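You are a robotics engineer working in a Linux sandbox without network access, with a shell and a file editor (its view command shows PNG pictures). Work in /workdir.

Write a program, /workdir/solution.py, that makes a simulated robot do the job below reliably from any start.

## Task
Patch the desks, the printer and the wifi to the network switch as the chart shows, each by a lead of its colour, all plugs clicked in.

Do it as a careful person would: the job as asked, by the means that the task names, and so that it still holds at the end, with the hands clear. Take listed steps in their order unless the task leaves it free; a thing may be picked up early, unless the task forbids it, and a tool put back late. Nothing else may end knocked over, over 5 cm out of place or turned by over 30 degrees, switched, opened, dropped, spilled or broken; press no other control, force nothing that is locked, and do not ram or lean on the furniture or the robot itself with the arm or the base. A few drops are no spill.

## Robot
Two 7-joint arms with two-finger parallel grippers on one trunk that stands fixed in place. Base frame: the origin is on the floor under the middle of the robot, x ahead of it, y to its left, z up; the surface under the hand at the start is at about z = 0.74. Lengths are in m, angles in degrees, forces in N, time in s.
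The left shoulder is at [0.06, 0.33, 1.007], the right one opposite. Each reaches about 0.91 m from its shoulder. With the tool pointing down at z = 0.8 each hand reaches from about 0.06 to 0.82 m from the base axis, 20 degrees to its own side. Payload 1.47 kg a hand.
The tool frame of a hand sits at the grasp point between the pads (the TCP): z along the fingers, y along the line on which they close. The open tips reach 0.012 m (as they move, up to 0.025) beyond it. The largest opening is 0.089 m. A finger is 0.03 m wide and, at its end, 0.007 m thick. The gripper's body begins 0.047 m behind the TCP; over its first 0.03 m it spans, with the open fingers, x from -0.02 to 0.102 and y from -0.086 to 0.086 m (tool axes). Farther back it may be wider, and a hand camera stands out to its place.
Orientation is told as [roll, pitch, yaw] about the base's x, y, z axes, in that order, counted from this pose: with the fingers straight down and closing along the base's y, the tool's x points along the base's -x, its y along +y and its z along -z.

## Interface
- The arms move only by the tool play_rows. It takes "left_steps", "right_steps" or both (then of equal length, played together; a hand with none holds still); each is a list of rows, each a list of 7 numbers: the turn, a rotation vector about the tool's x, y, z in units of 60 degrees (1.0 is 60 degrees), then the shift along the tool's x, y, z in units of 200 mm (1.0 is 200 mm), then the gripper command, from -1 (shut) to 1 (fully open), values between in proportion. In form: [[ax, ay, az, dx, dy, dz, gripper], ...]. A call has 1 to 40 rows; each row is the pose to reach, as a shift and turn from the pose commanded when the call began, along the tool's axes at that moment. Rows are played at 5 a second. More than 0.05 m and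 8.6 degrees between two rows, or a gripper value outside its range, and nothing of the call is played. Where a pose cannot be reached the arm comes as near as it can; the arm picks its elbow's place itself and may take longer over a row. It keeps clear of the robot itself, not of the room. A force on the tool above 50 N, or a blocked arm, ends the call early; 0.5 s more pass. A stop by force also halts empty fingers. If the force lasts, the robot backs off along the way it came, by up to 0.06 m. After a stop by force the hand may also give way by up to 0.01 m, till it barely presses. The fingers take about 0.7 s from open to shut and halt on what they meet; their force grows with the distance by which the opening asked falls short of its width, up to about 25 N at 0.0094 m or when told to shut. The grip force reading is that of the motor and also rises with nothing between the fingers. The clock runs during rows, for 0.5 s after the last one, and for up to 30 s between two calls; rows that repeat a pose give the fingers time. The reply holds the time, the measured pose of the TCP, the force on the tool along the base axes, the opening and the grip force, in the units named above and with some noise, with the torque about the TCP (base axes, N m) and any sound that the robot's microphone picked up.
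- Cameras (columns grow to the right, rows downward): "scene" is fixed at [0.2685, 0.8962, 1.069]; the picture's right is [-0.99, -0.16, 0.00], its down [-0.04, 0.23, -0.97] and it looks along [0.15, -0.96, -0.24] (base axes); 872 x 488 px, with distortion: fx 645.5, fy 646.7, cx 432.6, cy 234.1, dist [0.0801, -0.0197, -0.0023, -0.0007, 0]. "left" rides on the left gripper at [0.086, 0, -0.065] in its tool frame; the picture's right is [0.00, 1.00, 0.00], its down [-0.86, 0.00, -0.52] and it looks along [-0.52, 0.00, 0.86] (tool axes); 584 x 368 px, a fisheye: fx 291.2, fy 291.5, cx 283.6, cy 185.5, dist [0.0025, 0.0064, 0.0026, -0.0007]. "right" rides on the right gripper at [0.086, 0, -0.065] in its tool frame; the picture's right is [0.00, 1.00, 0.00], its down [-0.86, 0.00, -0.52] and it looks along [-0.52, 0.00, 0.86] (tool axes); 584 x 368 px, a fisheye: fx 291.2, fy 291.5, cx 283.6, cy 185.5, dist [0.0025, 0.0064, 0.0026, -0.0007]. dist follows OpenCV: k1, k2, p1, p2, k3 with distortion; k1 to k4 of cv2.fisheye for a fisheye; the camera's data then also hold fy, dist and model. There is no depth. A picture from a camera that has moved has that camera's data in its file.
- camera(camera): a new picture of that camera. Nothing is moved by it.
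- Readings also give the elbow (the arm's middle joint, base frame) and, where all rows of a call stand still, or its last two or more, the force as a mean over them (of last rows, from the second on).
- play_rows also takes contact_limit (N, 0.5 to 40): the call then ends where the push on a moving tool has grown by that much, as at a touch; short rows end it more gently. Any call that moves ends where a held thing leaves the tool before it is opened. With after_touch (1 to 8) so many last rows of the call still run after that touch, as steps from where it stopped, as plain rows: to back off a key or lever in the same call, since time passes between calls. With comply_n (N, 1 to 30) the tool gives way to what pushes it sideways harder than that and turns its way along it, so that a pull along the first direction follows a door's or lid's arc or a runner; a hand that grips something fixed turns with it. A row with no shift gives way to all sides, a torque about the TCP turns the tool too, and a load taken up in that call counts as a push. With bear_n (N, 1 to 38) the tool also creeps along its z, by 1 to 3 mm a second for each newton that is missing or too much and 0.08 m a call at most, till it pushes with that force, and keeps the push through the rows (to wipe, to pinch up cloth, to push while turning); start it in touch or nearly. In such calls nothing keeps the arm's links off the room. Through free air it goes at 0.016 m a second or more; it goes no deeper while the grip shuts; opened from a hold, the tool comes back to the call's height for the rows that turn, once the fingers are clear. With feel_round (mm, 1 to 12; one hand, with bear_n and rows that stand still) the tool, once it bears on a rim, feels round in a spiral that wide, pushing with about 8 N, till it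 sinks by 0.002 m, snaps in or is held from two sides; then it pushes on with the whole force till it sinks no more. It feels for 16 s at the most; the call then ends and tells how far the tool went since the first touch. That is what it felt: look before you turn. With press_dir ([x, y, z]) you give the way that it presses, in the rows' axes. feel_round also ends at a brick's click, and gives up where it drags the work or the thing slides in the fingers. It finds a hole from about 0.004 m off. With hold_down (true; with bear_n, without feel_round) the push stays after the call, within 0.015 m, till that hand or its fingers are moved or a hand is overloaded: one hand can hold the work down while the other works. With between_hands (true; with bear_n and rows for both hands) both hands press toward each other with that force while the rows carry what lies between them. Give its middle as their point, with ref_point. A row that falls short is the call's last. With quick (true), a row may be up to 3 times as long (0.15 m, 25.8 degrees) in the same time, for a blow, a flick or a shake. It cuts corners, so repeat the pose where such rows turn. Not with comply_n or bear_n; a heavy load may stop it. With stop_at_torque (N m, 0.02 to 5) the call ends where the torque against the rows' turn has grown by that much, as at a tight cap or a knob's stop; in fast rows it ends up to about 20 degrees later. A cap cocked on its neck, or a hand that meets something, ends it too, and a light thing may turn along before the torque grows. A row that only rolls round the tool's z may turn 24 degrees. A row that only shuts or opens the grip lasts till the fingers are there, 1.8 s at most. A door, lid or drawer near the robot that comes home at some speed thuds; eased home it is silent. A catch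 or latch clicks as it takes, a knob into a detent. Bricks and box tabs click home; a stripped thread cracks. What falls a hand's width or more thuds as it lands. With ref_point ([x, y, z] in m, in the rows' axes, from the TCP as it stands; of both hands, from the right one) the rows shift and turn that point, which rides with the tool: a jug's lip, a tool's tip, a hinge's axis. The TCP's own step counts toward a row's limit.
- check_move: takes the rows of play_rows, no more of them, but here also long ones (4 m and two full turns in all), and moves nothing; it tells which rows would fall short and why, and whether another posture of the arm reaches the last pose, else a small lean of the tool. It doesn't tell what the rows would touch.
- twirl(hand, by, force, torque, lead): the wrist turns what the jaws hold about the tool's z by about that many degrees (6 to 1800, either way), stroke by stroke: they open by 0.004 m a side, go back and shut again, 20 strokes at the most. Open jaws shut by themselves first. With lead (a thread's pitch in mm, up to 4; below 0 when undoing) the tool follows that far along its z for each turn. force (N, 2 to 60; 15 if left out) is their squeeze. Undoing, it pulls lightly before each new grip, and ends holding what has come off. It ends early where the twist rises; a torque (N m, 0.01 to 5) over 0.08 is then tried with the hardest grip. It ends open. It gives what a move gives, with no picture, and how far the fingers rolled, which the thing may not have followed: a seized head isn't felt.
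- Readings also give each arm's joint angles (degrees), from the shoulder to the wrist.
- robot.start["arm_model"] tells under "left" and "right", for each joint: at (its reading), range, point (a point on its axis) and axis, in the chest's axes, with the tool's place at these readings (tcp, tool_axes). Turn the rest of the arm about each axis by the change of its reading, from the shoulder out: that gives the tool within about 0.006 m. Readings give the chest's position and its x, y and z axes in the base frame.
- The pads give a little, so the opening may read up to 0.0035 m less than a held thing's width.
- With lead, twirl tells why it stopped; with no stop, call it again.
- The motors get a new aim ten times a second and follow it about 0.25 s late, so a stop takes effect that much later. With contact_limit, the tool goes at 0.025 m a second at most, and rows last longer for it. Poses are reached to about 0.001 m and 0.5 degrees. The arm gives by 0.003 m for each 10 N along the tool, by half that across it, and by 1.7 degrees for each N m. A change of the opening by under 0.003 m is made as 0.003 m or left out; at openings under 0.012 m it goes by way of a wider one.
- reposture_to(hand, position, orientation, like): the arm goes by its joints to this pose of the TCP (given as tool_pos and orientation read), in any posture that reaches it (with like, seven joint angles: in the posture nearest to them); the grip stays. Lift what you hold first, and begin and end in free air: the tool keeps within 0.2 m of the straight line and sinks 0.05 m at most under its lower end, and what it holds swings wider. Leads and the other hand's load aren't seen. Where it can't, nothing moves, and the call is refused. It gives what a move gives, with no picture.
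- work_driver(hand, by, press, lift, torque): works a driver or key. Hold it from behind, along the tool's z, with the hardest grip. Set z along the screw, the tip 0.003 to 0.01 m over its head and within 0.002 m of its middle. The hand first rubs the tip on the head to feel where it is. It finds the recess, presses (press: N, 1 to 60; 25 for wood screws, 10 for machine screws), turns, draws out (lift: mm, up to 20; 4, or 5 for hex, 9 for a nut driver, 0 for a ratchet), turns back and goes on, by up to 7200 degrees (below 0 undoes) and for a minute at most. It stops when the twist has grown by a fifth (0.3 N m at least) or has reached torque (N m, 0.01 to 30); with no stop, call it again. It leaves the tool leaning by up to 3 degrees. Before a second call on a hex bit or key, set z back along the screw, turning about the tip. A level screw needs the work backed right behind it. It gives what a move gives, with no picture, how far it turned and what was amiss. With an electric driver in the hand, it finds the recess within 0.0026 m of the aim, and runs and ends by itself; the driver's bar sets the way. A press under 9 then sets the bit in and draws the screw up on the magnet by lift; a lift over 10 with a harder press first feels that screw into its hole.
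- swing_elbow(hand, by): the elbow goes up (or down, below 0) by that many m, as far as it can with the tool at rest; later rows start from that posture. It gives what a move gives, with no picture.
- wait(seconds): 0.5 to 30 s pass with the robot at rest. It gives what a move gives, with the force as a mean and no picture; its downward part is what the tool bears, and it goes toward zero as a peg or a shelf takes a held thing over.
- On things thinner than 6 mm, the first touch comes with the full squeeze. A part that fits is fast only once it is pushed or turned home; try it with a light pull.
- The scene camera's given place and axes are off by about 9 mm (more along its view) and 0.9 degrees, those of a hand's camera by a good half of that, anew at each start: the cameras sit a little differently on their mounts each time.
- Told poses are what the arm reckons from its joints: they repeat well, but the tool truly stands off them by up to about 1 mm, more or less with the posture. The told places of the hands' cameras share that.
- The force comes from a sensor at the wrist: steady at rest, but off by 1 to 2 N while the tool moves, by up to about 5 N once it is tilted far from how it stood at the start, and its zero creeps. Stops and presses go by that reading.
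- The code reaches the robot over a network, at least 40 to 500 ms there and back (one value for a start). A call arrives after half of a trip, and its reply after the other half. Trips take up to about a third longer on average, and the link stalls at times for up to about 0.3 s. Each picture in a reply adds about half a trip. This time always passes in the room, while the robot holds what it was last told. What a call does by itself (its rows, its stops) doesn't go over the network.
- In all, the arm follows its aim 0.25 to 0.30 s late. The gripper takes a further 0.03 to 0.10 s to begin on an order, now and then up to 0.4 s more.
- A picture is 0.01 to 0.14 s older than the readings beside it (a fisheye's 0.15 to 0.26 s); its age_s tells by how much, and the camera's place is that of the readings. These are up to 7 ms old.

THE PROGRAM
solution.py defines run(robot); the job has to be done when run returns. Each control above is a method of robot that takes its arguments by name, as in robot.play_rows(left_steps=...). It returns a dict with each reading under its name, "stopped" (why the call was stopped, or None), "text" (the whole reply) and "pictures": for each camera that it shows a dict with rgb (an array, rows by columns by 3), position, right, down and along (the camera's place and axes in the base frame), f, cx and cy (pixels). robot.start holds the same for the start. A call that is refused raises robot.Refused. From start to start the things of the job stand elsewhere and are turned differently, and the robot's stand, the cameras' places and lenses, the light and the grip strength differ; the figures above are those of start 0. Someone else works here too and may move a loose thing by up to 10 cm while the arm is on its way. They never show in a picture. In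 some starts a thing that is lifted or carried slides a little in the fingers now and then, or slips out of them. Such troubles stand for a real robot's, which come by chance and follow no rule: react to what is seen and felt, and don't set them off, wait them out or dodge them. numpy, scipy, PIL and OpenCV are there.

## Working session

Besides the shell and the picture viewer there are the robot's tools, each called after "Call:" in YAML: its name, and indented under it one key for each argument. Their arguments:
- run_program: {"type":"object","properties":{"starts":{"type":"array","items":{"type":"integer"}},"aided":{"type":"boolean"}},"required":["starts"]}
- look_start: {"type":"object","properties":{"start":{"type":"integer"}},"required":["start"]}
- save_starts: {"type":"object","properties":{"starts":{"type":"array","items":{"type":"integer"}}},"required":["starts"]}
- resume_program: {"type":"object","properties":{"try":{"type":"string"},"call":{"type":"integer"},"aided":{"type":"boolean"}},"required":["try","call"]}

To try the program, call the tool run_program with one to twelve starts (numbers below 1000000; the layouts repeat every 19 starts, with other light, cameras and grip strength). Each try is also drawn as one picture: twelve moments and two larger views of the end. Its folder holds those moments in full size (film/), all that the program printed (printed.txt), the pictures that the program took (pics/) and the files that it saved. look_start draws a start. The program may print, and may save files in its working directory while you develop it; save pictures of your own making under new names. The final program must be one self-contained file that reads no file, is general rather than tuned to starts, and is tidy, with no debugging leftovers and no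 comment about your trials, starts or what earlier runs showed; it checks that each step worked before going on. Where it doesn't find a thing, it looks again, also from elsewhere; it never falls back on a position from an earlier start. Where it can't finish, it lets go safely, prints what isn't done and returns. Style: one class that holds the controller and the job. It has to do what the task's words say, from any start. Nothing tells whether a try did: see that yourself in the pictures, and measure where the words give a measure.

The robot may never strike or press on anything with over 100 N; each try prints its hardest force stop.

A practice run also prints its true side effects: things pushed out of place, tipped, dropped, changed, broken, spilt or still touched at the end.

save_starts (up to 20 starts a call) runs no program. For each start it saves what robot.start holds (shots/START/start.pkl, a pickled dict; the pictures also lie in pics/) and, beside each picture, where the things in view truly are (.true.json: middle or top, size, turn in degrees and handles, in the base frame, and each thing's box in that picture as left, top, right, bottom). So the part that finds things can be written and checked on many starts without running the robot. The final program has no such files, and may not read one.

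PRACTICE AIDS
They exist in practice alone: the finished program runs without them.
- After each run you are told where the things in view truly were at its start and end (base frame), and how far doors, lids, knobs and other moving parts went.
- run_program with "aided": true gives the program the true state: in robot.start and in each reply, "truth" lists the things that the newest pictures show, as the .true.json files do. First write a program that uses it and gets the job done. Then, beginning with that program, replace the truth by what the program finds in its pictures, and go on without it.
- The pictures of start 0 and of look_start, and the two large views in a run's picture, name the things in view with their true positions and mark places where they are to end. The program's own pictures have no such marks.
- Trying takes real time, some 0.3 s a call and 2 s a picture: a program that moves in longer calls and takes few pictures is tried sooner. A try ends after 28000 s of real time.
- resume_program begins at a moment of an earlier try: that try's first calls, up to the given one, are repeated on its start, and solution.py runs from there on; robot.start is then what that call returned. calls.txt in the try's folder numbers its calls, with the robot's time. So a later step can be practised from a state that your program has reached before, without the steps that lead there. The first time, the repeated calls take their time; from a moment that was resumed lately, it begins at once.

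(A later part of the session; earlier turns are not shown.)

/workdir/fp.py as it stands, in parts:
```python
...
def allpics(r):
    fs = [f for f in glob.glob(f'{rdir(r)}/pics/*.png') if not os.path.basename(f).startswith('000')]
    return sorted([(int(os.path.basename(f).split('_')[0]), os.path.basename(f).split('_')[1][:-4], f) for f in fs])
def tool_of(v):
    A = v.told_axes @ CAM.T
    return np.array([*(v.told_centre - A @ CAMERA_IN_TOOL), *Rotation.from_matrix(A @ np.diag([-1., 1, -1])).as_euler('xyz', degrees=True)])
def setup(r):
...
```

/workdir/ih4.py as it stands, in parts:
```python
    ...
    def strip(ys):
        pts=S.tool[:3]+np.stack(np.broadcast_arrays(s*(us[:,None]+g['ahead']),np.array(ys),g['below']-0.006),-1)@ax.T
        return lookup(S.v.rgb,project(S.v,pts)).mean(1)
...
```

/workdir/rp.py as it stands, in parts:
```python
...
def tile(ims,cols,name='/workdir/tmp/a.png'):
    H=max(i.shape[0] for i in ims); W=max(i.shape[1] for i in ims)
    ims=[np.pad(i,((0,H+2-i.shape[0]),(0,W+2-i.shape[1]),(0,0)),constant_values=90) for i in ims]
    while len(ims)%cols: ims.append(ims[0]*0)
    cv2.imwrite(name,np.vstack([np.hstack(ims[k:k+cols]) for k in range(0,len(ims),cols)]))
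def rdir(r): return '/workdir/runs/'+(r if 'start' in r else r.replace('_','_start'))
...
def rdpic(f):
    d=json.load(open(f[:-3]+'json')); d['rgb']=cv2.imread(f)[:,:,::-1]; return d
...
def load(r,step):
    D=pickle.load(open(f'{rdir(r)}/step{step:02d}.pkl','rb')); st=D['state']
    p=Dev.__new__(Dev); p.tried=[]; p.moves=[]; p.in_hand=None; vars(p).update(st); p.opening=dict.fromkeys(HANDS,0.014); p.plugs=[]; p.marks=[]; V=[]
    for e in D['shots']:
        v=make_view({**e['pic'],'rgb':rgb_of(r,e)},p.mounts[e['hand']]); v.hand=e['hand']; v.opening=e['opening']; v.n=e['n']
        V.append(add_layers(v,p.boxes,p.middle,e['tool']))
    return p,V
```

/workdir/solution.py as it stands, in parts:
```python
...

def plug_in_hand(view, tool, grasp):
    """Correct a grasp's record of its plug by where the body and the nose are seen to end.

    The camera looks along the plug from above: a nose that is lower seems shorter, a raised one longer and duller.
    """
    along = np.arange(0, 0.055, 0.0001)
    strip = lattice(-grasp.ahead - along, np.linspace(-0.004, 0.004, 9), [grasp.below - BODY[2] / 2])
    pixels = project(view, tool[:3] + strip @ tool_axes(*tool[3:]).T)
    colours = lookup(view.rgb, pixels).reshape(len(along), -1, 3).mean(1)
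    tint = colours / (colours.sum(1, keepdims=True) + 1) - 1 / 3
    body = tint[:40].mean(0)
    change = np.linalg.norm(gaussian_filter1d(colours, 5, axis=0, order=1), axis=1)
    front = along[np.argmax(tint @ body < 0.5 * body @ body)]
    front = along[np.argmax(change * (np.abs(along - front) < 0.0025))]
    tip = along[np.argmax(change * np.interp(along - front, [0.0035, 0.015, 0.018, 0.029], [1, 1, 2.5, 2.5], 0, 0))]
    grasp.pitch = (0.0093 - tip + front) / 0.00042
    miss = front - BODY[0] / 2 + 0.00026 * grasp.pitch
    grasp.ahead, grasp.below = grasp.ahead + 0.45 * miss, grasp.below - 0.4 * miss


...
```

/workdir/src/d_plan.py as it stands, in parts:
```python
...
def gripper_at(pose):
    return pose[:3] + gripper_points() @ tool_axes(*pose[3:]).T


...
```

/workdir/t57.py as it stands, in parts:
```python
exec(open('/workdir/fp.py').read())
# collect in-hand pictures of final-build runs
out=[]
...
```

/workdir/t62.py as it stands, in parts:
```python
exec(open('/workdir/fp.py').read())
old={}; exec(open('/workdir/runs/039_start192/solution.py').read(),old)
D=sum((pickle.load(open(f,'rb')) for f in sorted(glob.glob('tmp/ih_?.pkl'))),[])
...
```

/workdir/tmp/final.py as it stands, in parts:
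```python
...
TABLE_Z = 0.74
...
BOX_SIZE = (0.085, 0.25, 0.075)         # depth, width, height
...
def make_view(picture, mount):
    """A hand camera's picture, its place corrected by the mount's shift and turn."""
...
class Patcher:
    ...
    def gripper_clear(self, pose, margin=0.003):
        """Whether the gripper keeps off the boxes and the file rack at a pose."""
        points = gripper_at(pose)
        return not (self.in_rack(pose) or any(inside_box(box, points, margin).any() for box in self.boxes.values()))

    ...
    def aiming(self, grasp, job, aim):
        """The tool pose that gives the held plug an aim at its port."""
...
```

View /workdir/tmp/a.png

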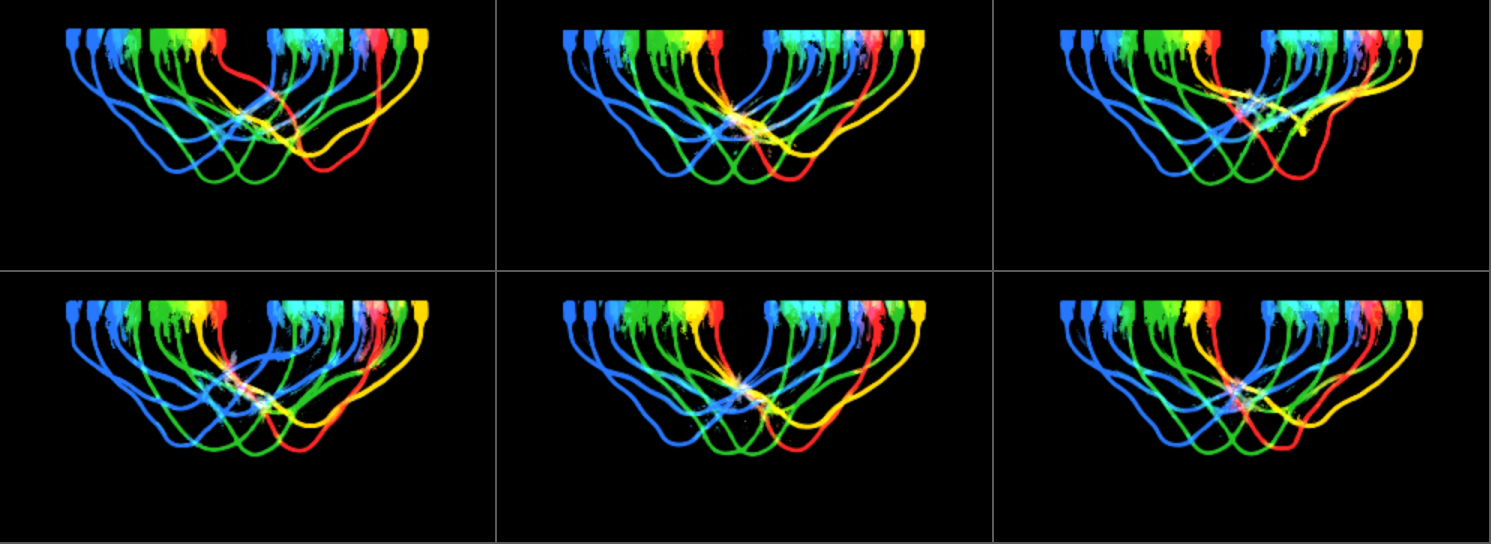

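View /workdir/runs/044_start212/film.png

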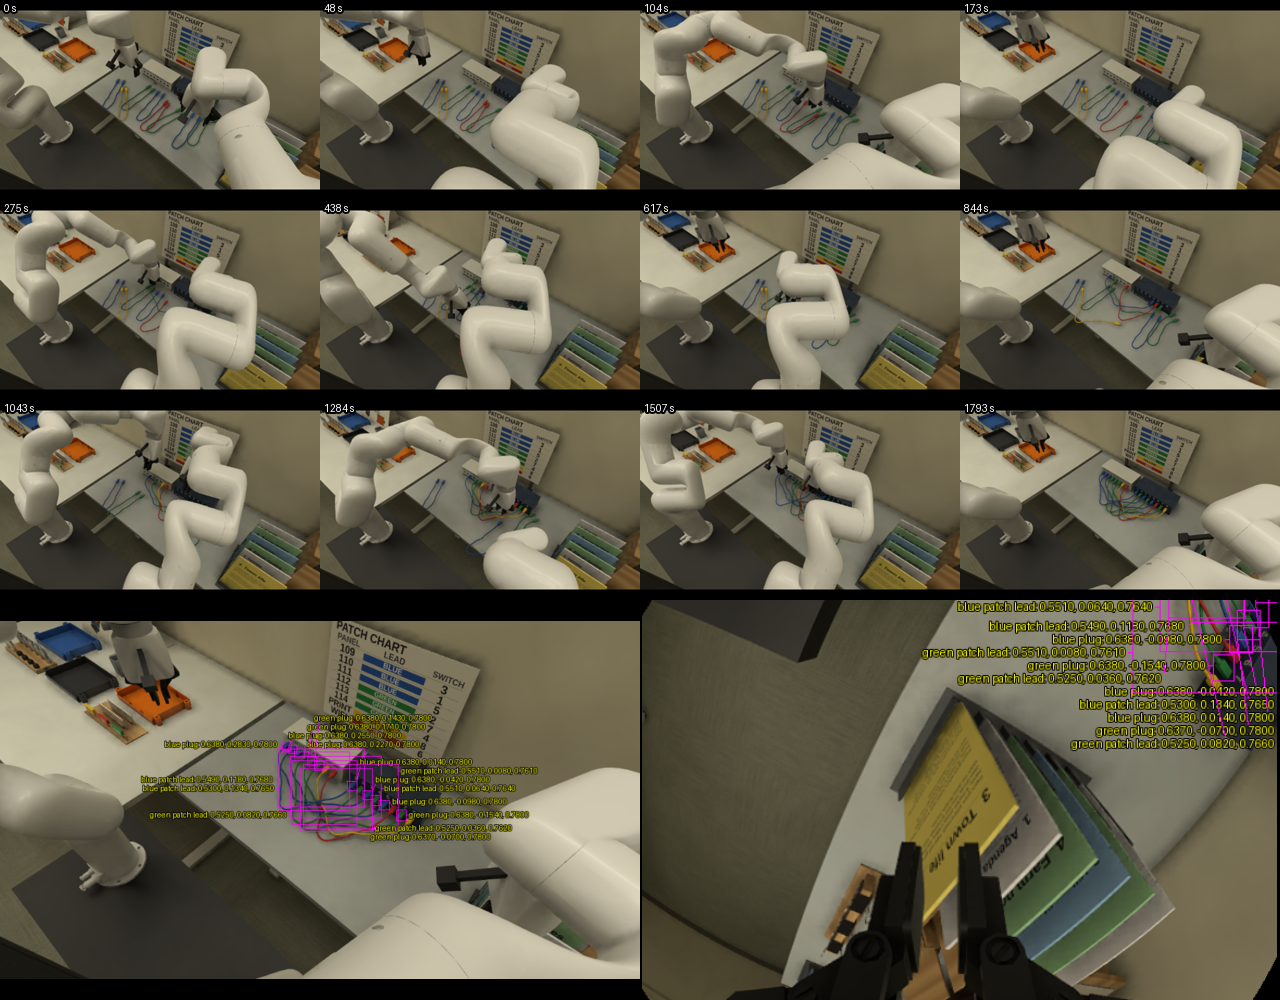

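```bash
cd /workdir && cat runs/044_start212/pics/$(ls runs/044_start212/pics | grep json | tail -1) | head -c 900; echo; cat > t67.py <<'EOF'
exec(open('/workdir/fp.py').read())
r=sys.argv[1]; p,S=setup(r)
calls = [l.split() for l in open(rdir(r) + '/calls.txt')]
cams = [c for c in calls if c[3] == 'camera']
P=allpics(r); ins={q[0]:(k,i) for k,g in enumerate(S) for i,q in enumerate(g)}
print(p.middle, p.boxes)
for k,(c,q) in enumerate(zip(cams,P)):
    nxt=int(cams[k+1][0]) if k+1<len(cams) else len(calls)
    if q[0] in ins and ins[q[0]][1]<9 or nxt-int(c[0])<3: continue
    v=make_view(rdpic(q[2]),np.zeros(6))
    T=np.diff([float(x[1]) for x in calls[int(c[0])-1:nxt]])
    print(c[:2],q[:2],('SURVEY %d'%ins[q[0]][0]) if q[0] in ins else tool_of(v).round(3), nxt-int(c[0]), 'extra', (P[k+1][0]-q[0]-(nxt-int(c[0]))) if k+1<len(P) else 0, ' '.join(f'{t:.1f}' for t in T))
EOF
python3 t67.py 044_212 | cut -c1-420
```

```text
{"position": [0.5795, 0.4008, 1.0313], "right": [-0.3198, 0.9475, -0.0021], "down": [0.8992, 0.3042, 0.3145], "along": [0.2986, 0.0988, -0.9492], "f": 291.2, "cx": 283.6, "cy": 185.5, "fy": 291.5, "dist": [0.0025, 0.0064, 0.0026, -0.0007], "model": "fisheye", "age_s": 0.222}
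[0.6487 0.0504 0.74  ] {'panel': array([ 0.6487,  0.1854,  0.78  , -0.0131]), 'switch': array([ 0.6487, -0.0847,  0.78  , -0.0019])}
['15', '15.2'] (17, 'right') [ 0.661 -0.085  0.894  0.372 -5.041 -0.267] 3 extra 1 4.6 2.6 0.2
['18', '22.6'] (21, 'left') [  0.547   0.049   1.091  -0.233 -54.292   0.014] 3 extra 1 1.5 1.5 0.2
['21', '25.8'] (25, 'left') [  0.549   0.08    1.081   0.574 -57.854  -0.291] 6 extra 1 1.2 3.3 1.5 1.3 3.0 0.3
['40', '48.8'] (48, 'right') SURVEY 0 19 extra 7 21.7 2.4 4.8 1.6 1.1 1.4 2.7 2.2 2.3 4.0 1.0 1.3 1.5 1.4 3.6 1.7 3.6 3.0 0.2
['72', '122.8'] (89, 'right') SURVEY 1 18 extra 5 16.6 1.7 4.7 1.1 1.2 2.7 5.1 4.7 4.1 1.0 1.3 1.6 1.4 3.4 1.2 2.5 3.0 0.2
['103', '192.7'] (126, 'right') SURVEY 2 3 extra 2 16.6 2.4 0.3
['106', '212.0'] (131, 'left') [ 0.574 -0.068  0.847  0.071  0.189  5.717] 8 extra 1 1.2 4.4 1.2 3.0 1.2 1.4 2.7 0.2
['120', '234.0'] (147, 'right') [  0.429  -0.315   0.906  -0.277   0.009 -57.642] 3 extra 0 4.4 1.6 0.3
['123', '240.3'] (150, 'right') [  0.49   -0.273   0.844  -0.07   -0.242 -57.527] 10 extra 2 1.2 4.2 1.4 3.4 3.4 3.6 3.2 7.9 1.0 0.3
['133', '269.9'] (162, 'left') [ 0.591  0.17   0.855 -0.069 -0.242 -0.198] 13 extra 1 2.3 2.5 1.2 1.6 1.0 1.1 1.0 1.0 1.0 1.2 2.9 1.0 0.3
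['146', '288.0'] (176, 'right') [ 0.588 -0.153  0.854  0.059 -0.154 -0.122] 16 extra 2 2.3 2.4 1.4 1.4 1.0 1.0 1.1 1.2 1.4 0.9 2.1 2.9 1.8 3.8 3.2 0.3
['175', '328.5'] (208, 'right') SURVEY 3 19 extra 3 21.1 1.6 4.8 1.6 1.1 1.2 2.3 3.1 3.1 2.2 1.3 1.5 1.4 3.6 1.2 3.6 1.5 3.2 0.2
['207', '400.6'] (243, 'right') SURVEY 4 3 extra 1 15.3 1.6 0.3
['210', '417.8'] (247, 'left') [ 0.448 -0.014  0.846 -0.092  0.366 16.366] 8 extra 0 1.2 4.6 1.4 2.9 2.1 2.8 3.0 0.3
['224', '443.2'] (262, 'right') [ 0.544 -0.167  0.906 -0.116 -0.201  2.199] 3 extra 0 4.4 1.6 0.3
['227', '449.5'] (265, 'right') [ 0.452 -0.094  0.845  0.304  0.189 -3.625] 10 extra 1 1.4 4.3 1.2 3.5 3.7 3.6 1.9 8.2 0.9 0.3
['237', '478.5'] (276, 'left') [ 0.589  0.087  0.855 -0.222  0.147  0.102] 15 extra 1 2.3 2.2 1.4 1.4 1.1 1.0 1.0 1.0 1.2 1.4 1.1 1.1 2.9 1.1 0.2
['252', '498.9'] (292, 'right') [ 0.589 -0.125  0.855  0.161 -0.072  0.033] 16 extra 1 2.5 2.2 1.2 1.6 1.0 1.0 1.1 1.2 1.4 1.0 1.9 2.9 1.1 3.3 3.0 0.2
['281', '538.0'] (322, 'right') SURVEY 5 18 extra 2 15.5 1.6 4.8 1.6 1.0 1.2 1.5 2.7 2.9 2.2 1.2 1.6 1.4 3.6 1.5 2.7 3.0 0.3
['312', '600.7'] (355, 'right') SURVEY 6 3 extra 1 13.9 2.4 0.3
['315', '617.3'] (359, 'right') [ 0.469  0.068  0.844  0.009 -0.077  2.38 ] 8 extra 0 1.2 4.5 1.4 2.9 2.8 2.9 3.0 0.2
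['329', '643.4'] (373, 'left') [ 0.574  0.055  0.906 -0.04  -0.14   6.505] 3 extra 0 4.5 1.6 0.2
['332', '649.7'] (376, 'left') [0.477 0.117 0.846 0.136 0.208 5.452] 10 extra 1 1.3 4.6 1.4 3.4 3.5 3.6 2.1 7.9 1.0 0.3
['342', '678.8'] (387, 'right') [ 0.589 -0.098  0.855 -0.04  -0.388  0.011] 14 extra 1 2.3 2.4 1.4 1.5 1.0 1.1 1.0 1.2 1.5 1.0 2.0 2.9 1.2 0.2
['356', '699.5'] (402, 'left') [ 0.591  0.226  0.857 -0.092 -0.147 -0.242] 16 extra 1 2.3 2.3 1.3 1.4 1.0 1.0 1.0 1.1 1.0 1.1 1.1 2.9 1.4 3.9 3.0 0.2
['385', '738.0'] (432, 'right') SURVEY 7 18 extra 2 13.5 1.6 4.8 1.2 1.6 2.8 6.5 6.6 3.8 1.2 1.5 1.4 3.6 1.7 4.7 4.3 3.0 0.3
['416', '814.5'] (465, 'right') SURVEY 8 11 extra 1 12.7 1.6 4.8 1.3 1.0 1.0 4.2 1.0 2.0 3.8 0.2
['440', '860.2'] (490, 'right') SURVEY 9 3 extra 0 12.0 1.6 0.2
['443', '874.0'] (493, 'left') [ 0.455  0.291  0.846 -0.034  0.117 47.188] 8 extra 1 1.2 4.4 1.3 2.9 1.0 1.5 4.1 0.2
['457', '897.7'] (508, 'right') [  0.383  -0.127   0.905   0.024   0.002 -64.693] 3 extra 0 3.9 1.6 0.3
['460', '903.5'] (511, 'right') [  0.415  -0.009   0.845   0.15    0.018 -62.073] 10 extra 0 1.2 4.5 1.2 3.5 3.6 3.6 2.8 7.9 1.0 0.3
['470', '933.1'] (521, 'left') [ 0.587  0.115  0.856  0.14  -0.322 -0.346] 14 extra 1 2.4 2.5 1.2 1.5 0.9 1.1 1.0 1.0 1.2 1.0 1.2 2.9 1.0 0.2
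['484', '952.2'] (536, 'right') [ 0.589 -0.181  0.856  0.223 -0.135  0.108] 15 extra 0 2.4 2.4 1.4 1.6 1.0 1.0 1.1 0.9 1.0 1.2 3.0 1.6 3.0 3.1 0.2
['512', '989.6'] (565, 'right') SURVEY 10 19 extra 0 10.9 1.7 4.9 1.6 1.0 1.4 1.5 2.4 2.5 2.6 1.1 1.2 1.5 1.4 3.7 1.5 2.8 3.8 0.3
['544', '1049.9'] (598, 'right') SURVEY 11 3 extra 0 9.9 2.4 0.3
['547', '1062.5'] (601, 'left') [ 0.496  0.211  0.846 -0.03   0.025 -7.652] 8 extra 0 1.2 4.2 1.4 2.8 2.9 5.3 4.0 0.3
['561', '1090.6'] (615, 'right') [ 0.565  0.088  0.904 -0.259  0.09  -9.099] 3 extra 1 5.1 2.4 0.2
['564', '1098.3'] (619, 'right') [  0.487   0.178   0.845   0.166  -0.121 -15.493] 10 extra 0 1.3 4.4 1.2 3.5 3.4 3.7 3.4 7.9 1.0 0.2
['574', '1128.3'] (629, 'left') [ 0.59   0.143  0.855  0.155  0.309 -0.179] 13 extra 0 2.3 2.4 1.4 1.5 1.0 1.0 1.0 1.0 0.9 1.2 2.9 1.0 0.2
['587', '1146.1'] (642, 'right') [ 0.59  -0.069  0.855  0.14  -0.504 -0.038] 15 extra 1 2.4 2.2 1.2 1.6 1.1 1.0 1.0 1.0 1.2 3.1 1.0 3.2 3.9 3.0 0.2
['615', '1185.5'] (671, 'right') SURVEY 12 18 extra 1 9.3 1.6 4.8 1.6 1.0 1.3 1.4 3.1 2.9 2.2 1.2 1.6 1.4 3.6 1.9 2.8 3.0 0.2
['646', '1242.6'] (703, 'right') SURVEY 13 3 extra 0 8.0 1.6 0.2
['649', '1252.4'] (706, 'right') [  0.468  -0.174   0.845   0.142   0.046 -16.359] 8 extra 0 1.2 4.5 1.3 2.8 2.9 2.8 3.9 0.2
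['663', '1278.8'] (720, 'left') [  0.482  -0.187   0.906   0.121  -0.01  -10.504] 3 extra 1 4.7 1.6 0.2
['666', '1285.3'] (724, 'left') [ 0.488 -0.116  0.846  0.014 -0.325 -7.994] 10 extra 0 2.0 4.4 1.3 3.4 3.9 3.6 4.4 8.0 0.9 0.3
['676', '1317.5'] (734, 'right') [ 0.589 -0.041  0.855 -0.001 -0.331  0.111] 15 extra 0 2.4 2.2 1.5 1.4 1.0 1.0 1.2 1.0 1.2 1.4 1.0 1.2 2.9 1.0 0.2
['691', '1338.1'] (749, 'left') [ 0.59   0.283  0.856 -0.158 -0.154 -0.131] 14 extra 1 2.4 2.2 1.3 1.6 1.0 1.0 1.0 1.0 1.2 2.9 1.5 3.3 3.0 0.3
['718', '1374.4'] (777, 'right') SURVEY 14 19 extra 1 8.7 1.6 4.9 1.6 1.1 1.2 2.8 3.5 3.3 3.7 1.2 1.6 1.4 3.6 1.6 3.0 4.1 3.0 0.3
['750', '1439.0'] (810, 'right') SURVEY 15 3 extra 0 7.7 1.7 0.2
['753', '1448.6'] (813, 'left') [ 0.484  0.376  0.846  0.18  -0.028 29.902] 8 extra 0 1.2 4.5 1.2 2.8 1.0 2.9 4.3 0.2
['767', '1472.6'] (827, 'right') [  0.54    0.093   0.905  -0.218   0.008 -22.381] 3 extra 0 4.0 1.6 0.2
['770', '1478.4'] (830, 'right') [  0.486   0.195   0.845  -0.031  -0.091 -24.765] 10 extra 1 1.4 4.3 1.4 3.6 3.5 3.7 2.3 8.0 1.0 0.2
['780', '1507.8'] (841, 'left') [ 0.589  0.256  0.856 -0.106 -0.095 -0.017] 13 extra 0 2.4 2.1 1.3 1.6 1.0 1.0 1.0 1.0 1.1 1.2 2.8 1.0 0.3
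['793', '1525.6'] (854, 'right') [ 0.59   0.015  0.856  0.163  0.113 -0.143] 17 extra 0 2.4 2.1 1.2 1.4 1.0 1.0 1.0 1.2 1.4 1.1 1.2 2.9 1.1 3.4 2.0 3.1 0.2
['823', '1565.8'] (884, 'right') SURVEY 16 18 extra 1 6.9 1.6 4.9 1.6 1.1 1.4 1.5 4.2 4.2 2.3 1.2 1.6 1.4 3.6 1.2 2.6 3.0 0.2
['854', '1622.7'] (916, 'right') SURVEY 17 3 extra 0 8.7 1.6 0.3
['857', '1633.3'] (919, 'left') [  0.501  -0.16    0.846  -0.046  -0.015 -43.004] 8 extra 0 1.2 4.4 1.2 2.9 3.0 3.7 2.5 0.3
['871', '1659.6'] (933, 'right') [  0.476  -0.313   0.905  -0.16   -0.127 -45.424] 3 extra 0 4.0 1.6 0.3
['874', '1665.5'] (936, 'right') [  0.465  -0.195   0.845   0.135   0.078 -54.674] 10 extra 1 1.2 4.4 1.2 3.5 3.4 3.6 3.1 7.9 1.0 0.3
['884', '1695.1'] (947, 'left') [ 0.589  0.199  0.855 -0.115 -0.037 -0.131] 12 extra 0 2.3 2.3 1.4 1.6 1.0 1.0 1.0 1.0 1.2 2.9 1.0 0.2
['896', '1712.0'] (959, 'right') [ 0.588 -0.013  0.854 -0.229  0.018  0.057] 39 extra 1 2.4 2.2 1.2 1.6 1.6 1.2 1.5 1.6 1.6 1.6 1.6 2.0 1.6 1.6 1.6 1.7 1.5 1.5 1.4 1.9 1.3 1.7 1.6 1.2 1.7 1.0 1.0 1.0 1.1 1.5 1.4 0.8 1.6 2.7 1.5 3.7 1.6 3.0 0.3
```

```bash
cd /workdir && python3 - <<'EOF'
import glob,re
rows=[]
for f in sorted(glob.glob('runs/0[234]*/out.txt')):
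    cur=None
    for l in open(f):
        if l.startswith('  > push'): cur=[]; aim=l.strip()[7:]
        elif l.startswith('  < push ') and cur is not None:
            rows.append((f[5:-8],l.split()[-1],cur,aim)); cur=None
        elif cur is not None and '#' in l:
            m=re.search(r't=([\d.]+) (\w) n=(\d+).*F=\[(.*?)\]',l)
            if m: cur.append((float(m[1]),m[2],int(m[3]),[float(x) for x in m[4].split(',')],'stopped' in l))
print(len(rows))
bad=[r for r in rows if r[1]!='inf']
bad.sort(key=lambda r:-max(sum(x*x for x in c[3])**.5 for c in r[2]))
for r in bad[:14]: print(r[0],r[1],r[2][0][1],[(c[2],round(c[3][0]),'S'*c[4]) for c in r[2]],[round(b[0]-a[0],1) for a,b in zip(r[2],r[2][1:])])
print('short ones')
for r in [r for r in bad if float(r[1])<0.003][:12]: print(r[0],r[1],r[2][0][1],[(c[2],round(c[3][0]),'S'*c[4]) for c in r[2]],[round(b[0]-a[0],1) for a,b in zip(r[2],r[2][1:])])
import numpy as np
good=[-r[2][1][3][0] for r in rows if r[1]=='inf' and len(r[2])>1 and r[0]>='026']
print(len(good),np.percentile(good,[50,90,97,99,100]))
EOF
sed -n '/def carry/,/def lower/p' src/e_job.py
```

```text
1257
032_start148 0.0133 r [(2, 0, ''), (4, -6, ''), (1, -8, ''), (1, -11, ''), (1, -14, ''), (1, -16, ''), (3, -18, ''), (4, -14, ''), (5, -23, ''), (2, -21, ''), (1, -25, ''), (10, 0, '')] [1.4, 0.9, 0.9, 0.9, 0.9, 1.3, 1.5, 1.6, 1.1, 0.9, 3.5]
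031_start114 -0.0003 l [(3, 0, ''), (4, -19, ''), (4, 0, '')] [1.5, 1.4]
026_start48 0.0002 l [(2, 0, ''), (4, -19, ''), (4, 0, '')] [1.4, 1.4]
026_start51 0.0027 l [(4, 0, ''), (4, -17, ''), (4, -1, '')] [1.9, 1.7]
027_start72 0.0051 r [(2, 0, ''), (3, -3, ''), (1, -8, ''), (1, -14, ''), (1, -15, ''), (1, -15, ''), (3, -19, ''), (7, 0, '')] [1.3, 0.8, 0.8, 0.8, 0.8, 1.3, 2.0]
026_start48 0.0013 l [(2, 0, ''), (4, -17, ''), (4, 0, '')] [1.4, 1.4]
026_start51 0.0049 r [(5, 0, ''), (3, -4, ''), (1, -10, ''), (1, -14, ''), (1, -18, ''), (3, -17, ''), (6, 1, '')] [1.7, 1.2, 1.2, 1.2, 1.5, 2.2]
028_start81 0.0009 l [(3, 0, ''), (4, -17, ''), (4, 0, '')] [1.6, 1.5]
028_start81 0.0020 l [(4, 0, ''), (4, -16, ''), (4, 0, '')] [1.6, 1.5]
030_start95 0.0042 l [(3, -1, ''), (4, -8, ''), (1, -11, ''), (1, -17, ''), (6, 0, '')] [1.6, 1.2, 1.1, 2.0]
023_start29 0.0014 l [(3, 0, ''), (3, -15, ''), (4, 0, '')] [1.3, 1.4]
032_start134 0.0012 r [(3, 1, ''), (3, -14, ''), (4, 1, '')] [1.5, 1.8]
020_start30 0.0013 r [(3, 1, ''), (4, -15, ''), (4, 0, '')] [1.6, 1.6]
031_start124 0.0015 r [(3, 0, ''), (4, -15, ''), (4, 0, '')] [1.5, 1.5]
short ones
031_start114 -0.0003 l [(3, 0, ''), (4, -19, ''), (4, 0, '')] [1.5, 1.4]
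026_start48 0.0002 l [(2, 0, ''), (4, -19, ''), (4, 0, '')] [1.4, 1.4]
026_start51 0.0027 l [(4, 0, ''), (4, -17, ''), (4, -1, '')] [1.9, 1.7]
026_start48 0.0013 l [(2, 0, ''), (4, -17, ''), (4, 0, '')] [1.4, 1.4]
028_start81 0.0009 l [(3, 0, ''), (4, -17, ''), (4, 0, '')] [1.6, 1.5]
028_start81 0.0020 l [(4, 0, ''), (4, -16, ''), (4, 0, '')] [1.6, 1.5]
023_start29 0.0014 l [(3, 0, ''), (3, -15, ''), (4, 0, '')] [1.3, 1.4]
032_start134 0.0012 r [(3, 1, ''), (3, -14, ''), (4, 1, '')] [1.5, 1.8]
020_start30 0.0013 r [(3, 1, ''), (4, -15, ''), (4, 0, '')] [1.6, 1.6]
031_start124 0.0015 r [(3, 0, ''), (4, -15, ''), (4, 0, '')] [1.5, 1.5]
031_start114 -0.0004 l [(2, 0, ''), (4, -15, ''), (4, 0, '')] [1.4, 1.4]
026_start51 0.0019 l [(3, -1, ''), (3, -15, ''), (4, -1, '')] [1.6, 1.7]
899 [4.6   6.5   7.4   8.102 9.7  ]
    def carry(self, routes):
        """Move gently among the leads; if something catches, go a little back and give false."""
        for poses in zip(*routes.values()):
            starts = dict(self.pose)
            if not self.move({hand: [pose] for hand, pose in zip(routes, poses)}, step=0.02, hold=0, contact_limit=4):
                backs = {hand: starts[hand] - self.pose[hand] for hand in routes}
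                self.move({hand: [self.pose[hand] + back * 0.02 / max(np.linalg.norm(back[:3]), 0.02)]
                           for hand, back in backs.items()}, step=0.01, hold=0)
                return False
        return True

    def hoist(self, poses, height):
        """Carry the hands to a height over these poses, both nearer to the shoulder of an arm that would not reach."""
        poses, shift = {hand: at_height(pose, height) for hand, pose in poses.items()}, np.zeros(6)
        for hand, pose in poses.items():
            while stretch(hand, pose + shift) > REACH:
                shift[:3] += 0.005 * direction(heading_of(SHOULDERS[hand] - pose[:3]))
        return self.carry({hand: [pose + shift] for hand, pose in poses.items()})

    def rise(self, hand):
        """Take the empty hand up out of the leads, trying to each side if a cord clings to it."""
        for aside in (0, 90, -90, 180):
            if self.carry({hand: [at_height(self.pose[hand], max(self.pose[hand][2], CARRY_Z))]}):
                return
            pose = self.pose[hand] + [*(0.02 * direction(aside)), 0, 0, 0]
            if self.gripper_clear(pose):
                self.carry({hand: [pose]})

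    def lower(self, hand, pose):
```

```bash
cd /workdir && cat > t68.py <<'EOF'
exec(open('/workdir/fp.py').read())
old={}; exec(open('/workdir/runs/039_start192/solution.py').read(),old)
ims=[]
for r in sys.argv[1:]:
    p,S=setup(r)
    calls = [l.split() for l in open(rdir(r) + '/calls.txt')]
    cams = [c for c in calls if c[3] == 'camera']; P=allpics(r); n=0
    for k,(c,q) in enumerate(zip(cams,P[:-1])):
        if k<12: continue
        import json
        j=json.load(open(q[2][:-4]+'.json'))
        if not 0.90<j['position'][2]<0.94: continue
        v=make_view(rdpic(q[2]),p.mounts[q[1]]); t=tool_of(v)
        if abs(t[2]-0.855)>0.005 or abs(t[0]-p.middle[0]+0.06)>0.012 or abs(t[5])>1.5: continue
        n+=1; nc=int(cams[k+1][0])-int(c[0]); res=[]
        for a in (0.0085,0.0045,0.0125):
            g=SimpleNamespace(ahead=a,below=0.0235,pitch=0); plug_in_hand(v,t,g)
            o=SimpleNamespace(ahead=a,below=0.0235,pitch=0); old['plug_in_hand'](v,t,o)
            res.append((round(g.pitch),round(o.pitch),round(g.ahead*1000,1),round(g.below*1000,1)))
        if nc>21 or abs(res[0][0])>7:
            print(r,q[:2],c[0],nc,round((t[0]-p.middle[0])*1000,1),[tuple(map(float,x)) for x in res])
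            cc=v.rgb[190:360,225:345,::-1]; cc=np.uint8((255*(cc/np.percentile(cc,99.5))**0.6).clip(0,255))
            im=cv2.resize(cc,None,fx=2.5,fy=2.5,interpolation=cv2.INTER_CUBIC); cv2.putText(im,f'{r[4:]} {q[0]}{q[1][0]} p{res[0][0]} c{nc}',(2,16),0,0.55,(0,255,255),1); ims.append(im)
    print(r,n,'in-hand pictures')
tile(ims,5)
EOF
python3 t68.py 044_212 044_216 044_221 044_209 044_210 044_213
```

```text
044_212 (959, 'right') 896 39 -60.4 [(-11.0, -11.0, 7.0, 24.8), (-11.0, -11.0, 4.8, 23.2), (-11.0, -11.0, 9.2, 26.4)]
044_212 16 in-hand pictures
044_216 (1171, 'right') 1107 22 -59.8 [(1.0, 1.0, 8.8, 23.3), (1.0, 1.0, 6.6, 21.7), (1.0, 1.0, 11.0, 24.9)]
044_216 16 in-hand pictures
044_221 (1165, 'left') 1103 17 -59.2 [(-15.0, -15.0, 3.2, 28.2), (-15.0, -15.0, 1.0, 26.6), (-25.0, 1.0, 11.2, 24.7)]
044_221 17 in-hand pictures
044_209 (186, 'right') 155 32 -56.3 [(-3.0, -3.0, 6.0, 25.7), (-3.0, -3.0, 3.8, 24.1), (-3.0, -3.0, 8.2, 27.3)]
044_209 (851, 'left') 790 17 -63.4 [(-22.0, -1.0, 0.6, 30.5), (-24.0, -3.0, -2.3, 29.5), (12.0, 12.0, 9.1, 26.5)]
044_209 17 in-hand pictures
044_210 (505, 'left') 456 28 -60.0 [(0.0, 0.0, 8.2, 23.8), (0.0, 0.0, 6.0, 22.2), (0.0, 0.0, 10.4, 25.4)]
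044_210 (611, 'left') 558 29 -59.1 [(0.0, 0.0, 7.4, 24.5), (0.0, 0.0, 5.2, 22.9), (0.0, 0.0, 9.6, 26.1)]
044_210 14 in-hand pictures
044_213 (644, 'left') 592 29 -58.6 [(0.0, 0.0, 8.2, 23.8), (0.0, 0.0, 6.0, 22.2), (0.0, 0.0, 10.4, 25.4)]
044_213 (891, 'right') 833 29 -60.8 [(0.0, 0.0, 9.1, 23.0), (0.0, 0.0, 6.9, 21.4), (0.0, 0.0, 11.3, 24.6)]
044_213 14 in-hand pictures
```

View /workdir/tmp/a.png

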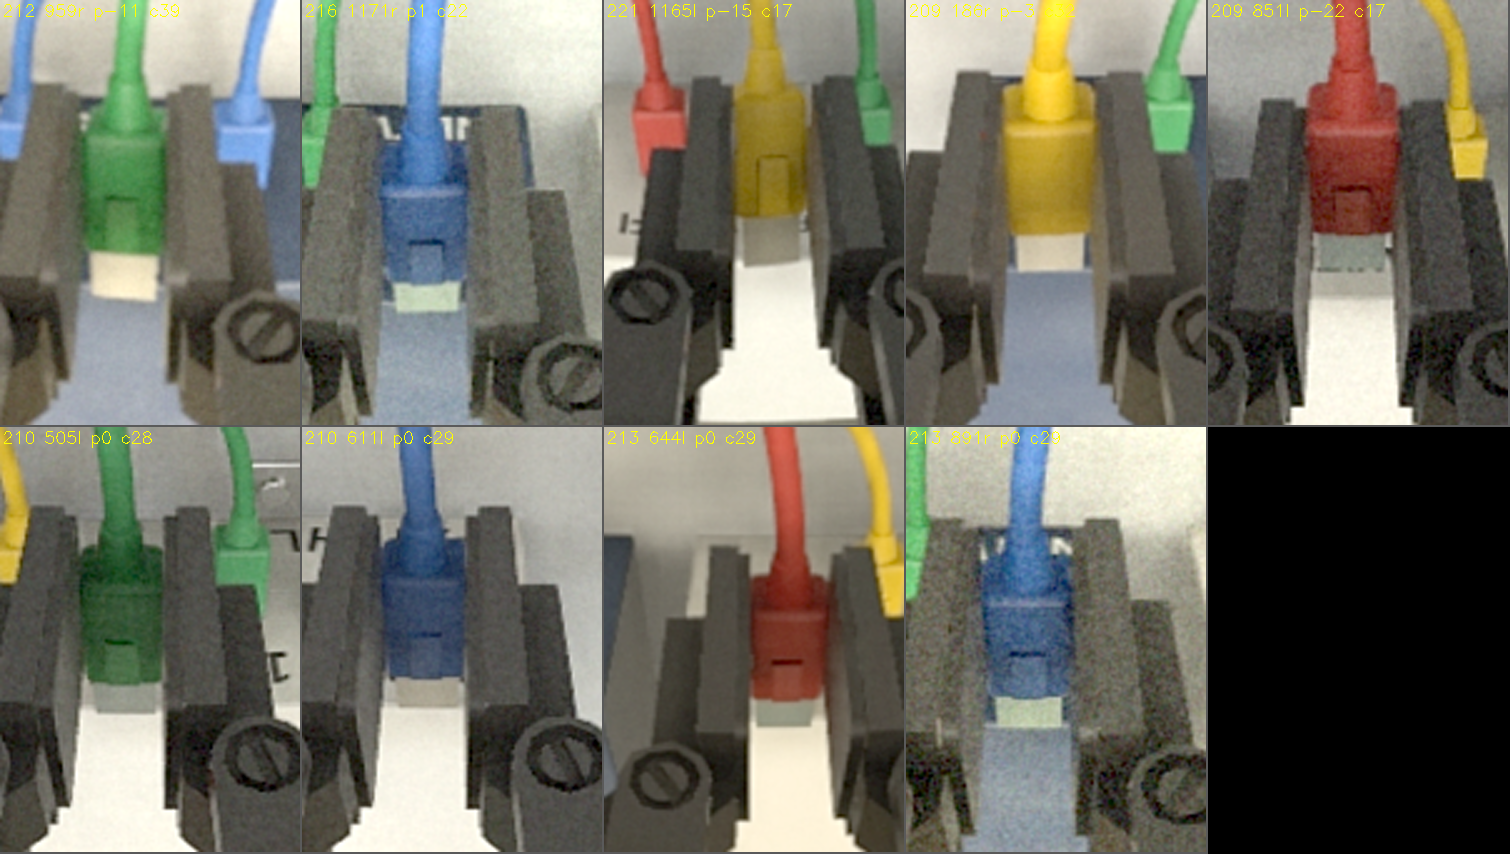

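```bash
cd /workdir && cat > t69.py <<'EOF'
exec(open('/workdir/fp.py').read())
import json
r=sys.argv[1]; p,S=setup(r)
calls = [l.split() for l in open(rdir(r) + '/calls.txt')]
cams = [c for c in calls if c[3] == 'camera']
P=allpics(r); ins={q[0]:(k,i) for k,g in enumerate(S) for i,q in enumerate(g)}
def tp(q):
    j=json.load(open(q[2][:-4]+'.json')); j['rgb']=np.zeros((368,584,3),np.uint8); return tool_of(make_view(j,np.zeros(6)))
T=np.array([[tp(q) for q in g] for g in S]); med=np.median(T,0)
print('survey deviations mm',[int(1000*np.abs(t-med)[:,:3].max()) for t in T])
dt={q[0]:float(calls[int(c[0])-2][1])-float(calls[int(c[0])-3][1]) for c,q in zip(cams,P)}
for g in S: print([round(dt[q[0]],1) for q in g[::2]],end=' ')
print()
for c,q in list(zip(cams,P))[12:]:
    if q[0] not in ins and tp(q)[2]>0.87: print(c[0],q[1][0],tp(q).round(3),round(dt[q[0]],1))
EOF
python3 t69.py 044_212; sed -n '/def go/,/def carry/p' src/e_job.py
```

```text
survey deviations mm [1, 1, 1, 0, 1, 0, 2, 1, 0, 25, 1, 2, 0, 1, 1, 1, 1, 1, 1]
[3.0, 2.1, 2.2, 2.4, 2.4] [3.0, 2.2, 2.2, 2.4, 2.4] [3.0, 2.2, 2.1, 2.4, 2.4] [3.2, 2.2, 2.2, 2.4, 2.4] [3.2, 2.2, 2.3, 2.4, 2.3] [3.0, 2.2, 2.1, 2.4, 2.5] [3.0, 2.3, 2.3, 2.4, 2.5] [3.0, 2.1, 2.2, 2.4, 2.3] [3.0, 2.2, 2.1, 2.4, 2.6] [3.8, 2.2, 2.2, 2.3, 2.3] [3.1, 2.3, 2.2, 2.4, 2.5] [3.8, 2.2, 2.2, 2.5, 2.4] [3.0, 2.2, 2.2, 2.4, 2.4] [3.0, 2.2, 2.1, 2.4, 2.3] [3.0, 2.2, 2.3, 2.5, 2.4] [3.0, 2.1, 2.3, 2.4, 2.4] [3.1, 2.1, 2.2, 2.4, 2.4] [3.0, 2.1, 2.3, 2.3, 2.3] [3.0, 2.2, 2.2, 2.5, 2.4] 
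114 r [  0.489  -0.273   0.899  -0.251   0.058 -58.007] 2.7
116 r [  0.599  -0.307   0.905   0.214  -0.331 -57.419] 2.0
118 r [  0.468  -0.239   0.905   0.23    0.1   -57.472] 2.2
120 r [  0.429  -0.315   0.906  -0.277   0.009 -57.642] 1.8
218 r [ 0.453 -0.097  0.899  0.153  0.286  2.241] 3.0
220 r [ 0.539 -0.02   0.905 -0.201 -0.026  2.093] 2.0
222 r [ 0.414 -0.099  0.904  0.287  0.012  2.127] 2.2
224 r [ 0.544 -0.167  0.906 -0.116 -0.201  2.199] 2.1
323 l [0.478 0.118 0.901 0.003 0.232 6.522] 3.0
325 l [0.558 0.201 0.906 0.038 0.071 6.449] 2.1
327 l [ 0.438  0.113  0.905  0.213 -0.2    6.031] 2.2
329 l [ 0.574  0.055  0.906 -0.04  -0.14   6.505] 2.1
451 r [  0.411  -0.016   0.901   0.277  -0.128 -64.705] 4.1
453 r [  0.517  -0.064   0.905   0.015   0.002 -64.685] 2.0
455 r [  0.395   0.019   0.905   0.034  -0.019 -64.713] 2.2
457 r [  0.383  -0.127   0.905   0.024   0.002 -64.693] 2.2
555 r [ 0.49   0.175  0.902  0.201 -0.41  -9.095] 4.0
557 r [ 0.451  0.181  0.905  0.146 -0.377 -9.102] 1.6
559 r [ 0.48   0.102  0.905  0.101  0.314 -9.09 ] 1.8
561 r [ 0.565  0.088  0.904 -0.259  0.09  -9.099] 1.8
657 l [  0.492  -0.115   0.902  -0.374   0.116 -10.564] 3.9
659 l [  0.594  -0.06    0.906   0.119  -0.023 -10.993] 2.0
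661 l [  0.454  -0.107   0.906   0.105  -0.04  -10.98 ] 2.2
663 l [  0.482  -0.187   0.906   0.121  -0.01  -10.504] 1.8
761 r [  0.485   0.194   0.9     0.259   0.29  -22.246] 4.3
763 r [  0.45    0.209   0.904  -0.253  -0.066 -22.667] 1.5
765 r [  0.462   0.125   0.905   0.286   0.006 -22.26 ] 1.7
767 r [  0.54    0.093   0.905  -0.218   0.008 -22.381] 1.8
865 r [  0.466  -0.198   0.899  -0.103   0.176 -45.862] 2.5
867 r [  0.582  -0.21    0.905  -0.035   0.033 -45.726] 2.0
869 r [  0.439  -0.171   0.904   0.222  -0.259 -45.407] 2.2
871 r [  0.476  -0.313   0.905  -0.16   -0.127 -45.424] 2.2
    def go(self, hand, *route, **options):
        return self.move({hand: route}, **options)

    def travel(self, poses, **options):
        """Take the hands through free air, over the file rack if it is in the way; after a stop, up."""
        lines = {hand: np.linspace(self.pose[hand], pose, 16) for hand, pose in poses.items()}
        blocked = [k for k, pose in enumerate(lines.get("right", [])) if self.middle is not None and self.in_rack(pose)]
        stops = [max(blocked[0] - 1, 0), min(blocked[-1] + 1, 15)] if blocked else []
        routes = {hand: [*(at_height(pose, PARKING_Z) if hand == "right" else pose for pose in line[stops]), line[-1]]
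                  for hand, line in lines.items()}
        arrived = self.move(routes, **options)
        if self.reply["stopped"]:
            self.move({hand: [self.pose[hand] + 0.05 * HIGHER] for hand in poses}, step=0.01)
        elbow = self.reply["right_elbow"]
        if self.middle is not None and elbow[1] < self.middle[1] + RACK[1, 1] + 0.05 and elbow[2] < PARKING_Z + 0.1:
            with contextlib.suppress(self.robot.Refused):
                self.reply = self.robot.swing_elbow(hand="right", by=0.15)
        return arrived

    def grip(self, hand, opening):
        self.opening[hand] = opening
        self.go(hand, self.pose[hand], hold=0, pressing=True)

    def holding(self, hand):
        return self.opening[hand] == 0 and self.width(hand) > 0.002

    def carry(self, routes):
```

```bash
cd /workdir && sed -n '/^def gripper_points/,/^def gripper_at/p' src/d_plan.py; cat > t70.py <<'EOF'
exec(open('/workdir/fp.py').read())
p,S=setup('044_212'); job=p.jobs[3]
for gp,a,b in ((-11,0.007,0.0248),(-11,0.0048,0.0232),(0,0.0085,0.0235),(0,0.0045,0.0235)):
    g=SimpleNamespace(hand='right',flip=0,pitch=gp,ahead=a,below=b)
    for up in (-0.002,0.0005,0.003,0.0055):
        out=[]
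        for pitch in (-6,0,3,6,9,12,15,18,21):
            pose=p.aiming(g,job,np.array([0.0105,0,up,0,pitch])); pts=gripper_at(pose)
            over=pts[pts[:,0]>p.middle[0]]
            out.append(f"{pose[4]:.0f}:{(over[:,2].min()-TABLE_Z-BOX_SIZE[2])*1000:.0f}{'' if p.gripper_clear(pose,0.0) else '!'}")
        print(gp,a,up,*out)
EOF
python3 t70.py
```

```text
def gripper_points():
    """Points all over the fingers, their links, the gripper's body, its camera and the wrist, in the tool frame."""
    blocks = (((-0.015, 0.015), 0.025, (-0.018, TIP_LENGTH)), ((-0.02, 0.02), 0.05, (-0.04, -0.03)),
              ((-0.022, 0.022), 0.066, (-0.06, -0.042)), ((-0.035, 0.035), 0.053, (-0.2, -0.047)),
              ((-0.055, 0.0), 0.04, (-0.2, -0.083)), ((0.035, 0.115), 0.025, (-0.12, -0.045)),
              ((-0.05, 0.05), 0.05, (-WRIST - 0.05, -WRIST)))
    return np.vstack([lattice(np.linspace(*x, 5), np.linspace(-y, y, 7), np.linspace(*z, 2)) for x, y, z in blocks])


def gripper_at(pose):
-11 0.007 -0.002 5:14 11:14 14:4 17:4 20:5 23:5 26:5 29:5 32:5
-11 0.007 0.0005 5:16 11:17 14:6 17:7 20:7 23:7 26:7 29:7 32:7
-11 0.007 0.003 5:19 11:19 14:9 17:9 20:10 23:10 26:10 29:10 32:10
-11 0.007 0.0055 5:21 11:22 14:11 17:12 20:12 23:12 26:12 29:12 32:12
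-11 0.0048 -0.002 5:12 11:1 14:2 17:2 20:2 23:3 26:3 29:2 32:2
-11 0.0048 0.0005 5:14 11:4 14:4 17:5 20:5 23:5 26:5 29:5 32:5
-11 0.0048 0.003 5:17 11:6 14:7 17:7 20:7 23:8 26:8 29:7 32:7
-11 0.0048 0.0055 5:19 11:9 14:9 17:10 20:10 23:10 26:10 29:10 32:10
0 0.0085 -0.002 -6:33 0:33 3:29 6:18 9:18 12:19 15:8 18:9 21:9
0 0.0085 0.0005 -6:36 0:36 3:32 6:20 9:21 12:21 15:11 18:11 21:12
0 0.0085 0.003 -6:38 0:38 3:34 6:23 9:23 12:24 15:13 18:14 21:14
0 0.0085 0.0055 -6:41 0:41 3:37 6:25 9:26 12:26 15:16 18:16 21:17
0 0.0045 -0.002 -6:33 0:28 3:17 6:17 9:7 12:7 15:7 18:8 21:8
0 0.0045 0.0005 -6:36 0:31 3:20 6:20 9:9 12:10 15:10 18:10 21:10
0 0.0045 0.003 -6:38 0:33 3:22 6:22 9:12 12:12 15:12 18:13 21:13
0 0.0045 0.0055 -6:41 0:36 3:25 6:25 9:14 12:15 15:15 18:15 21:15
```

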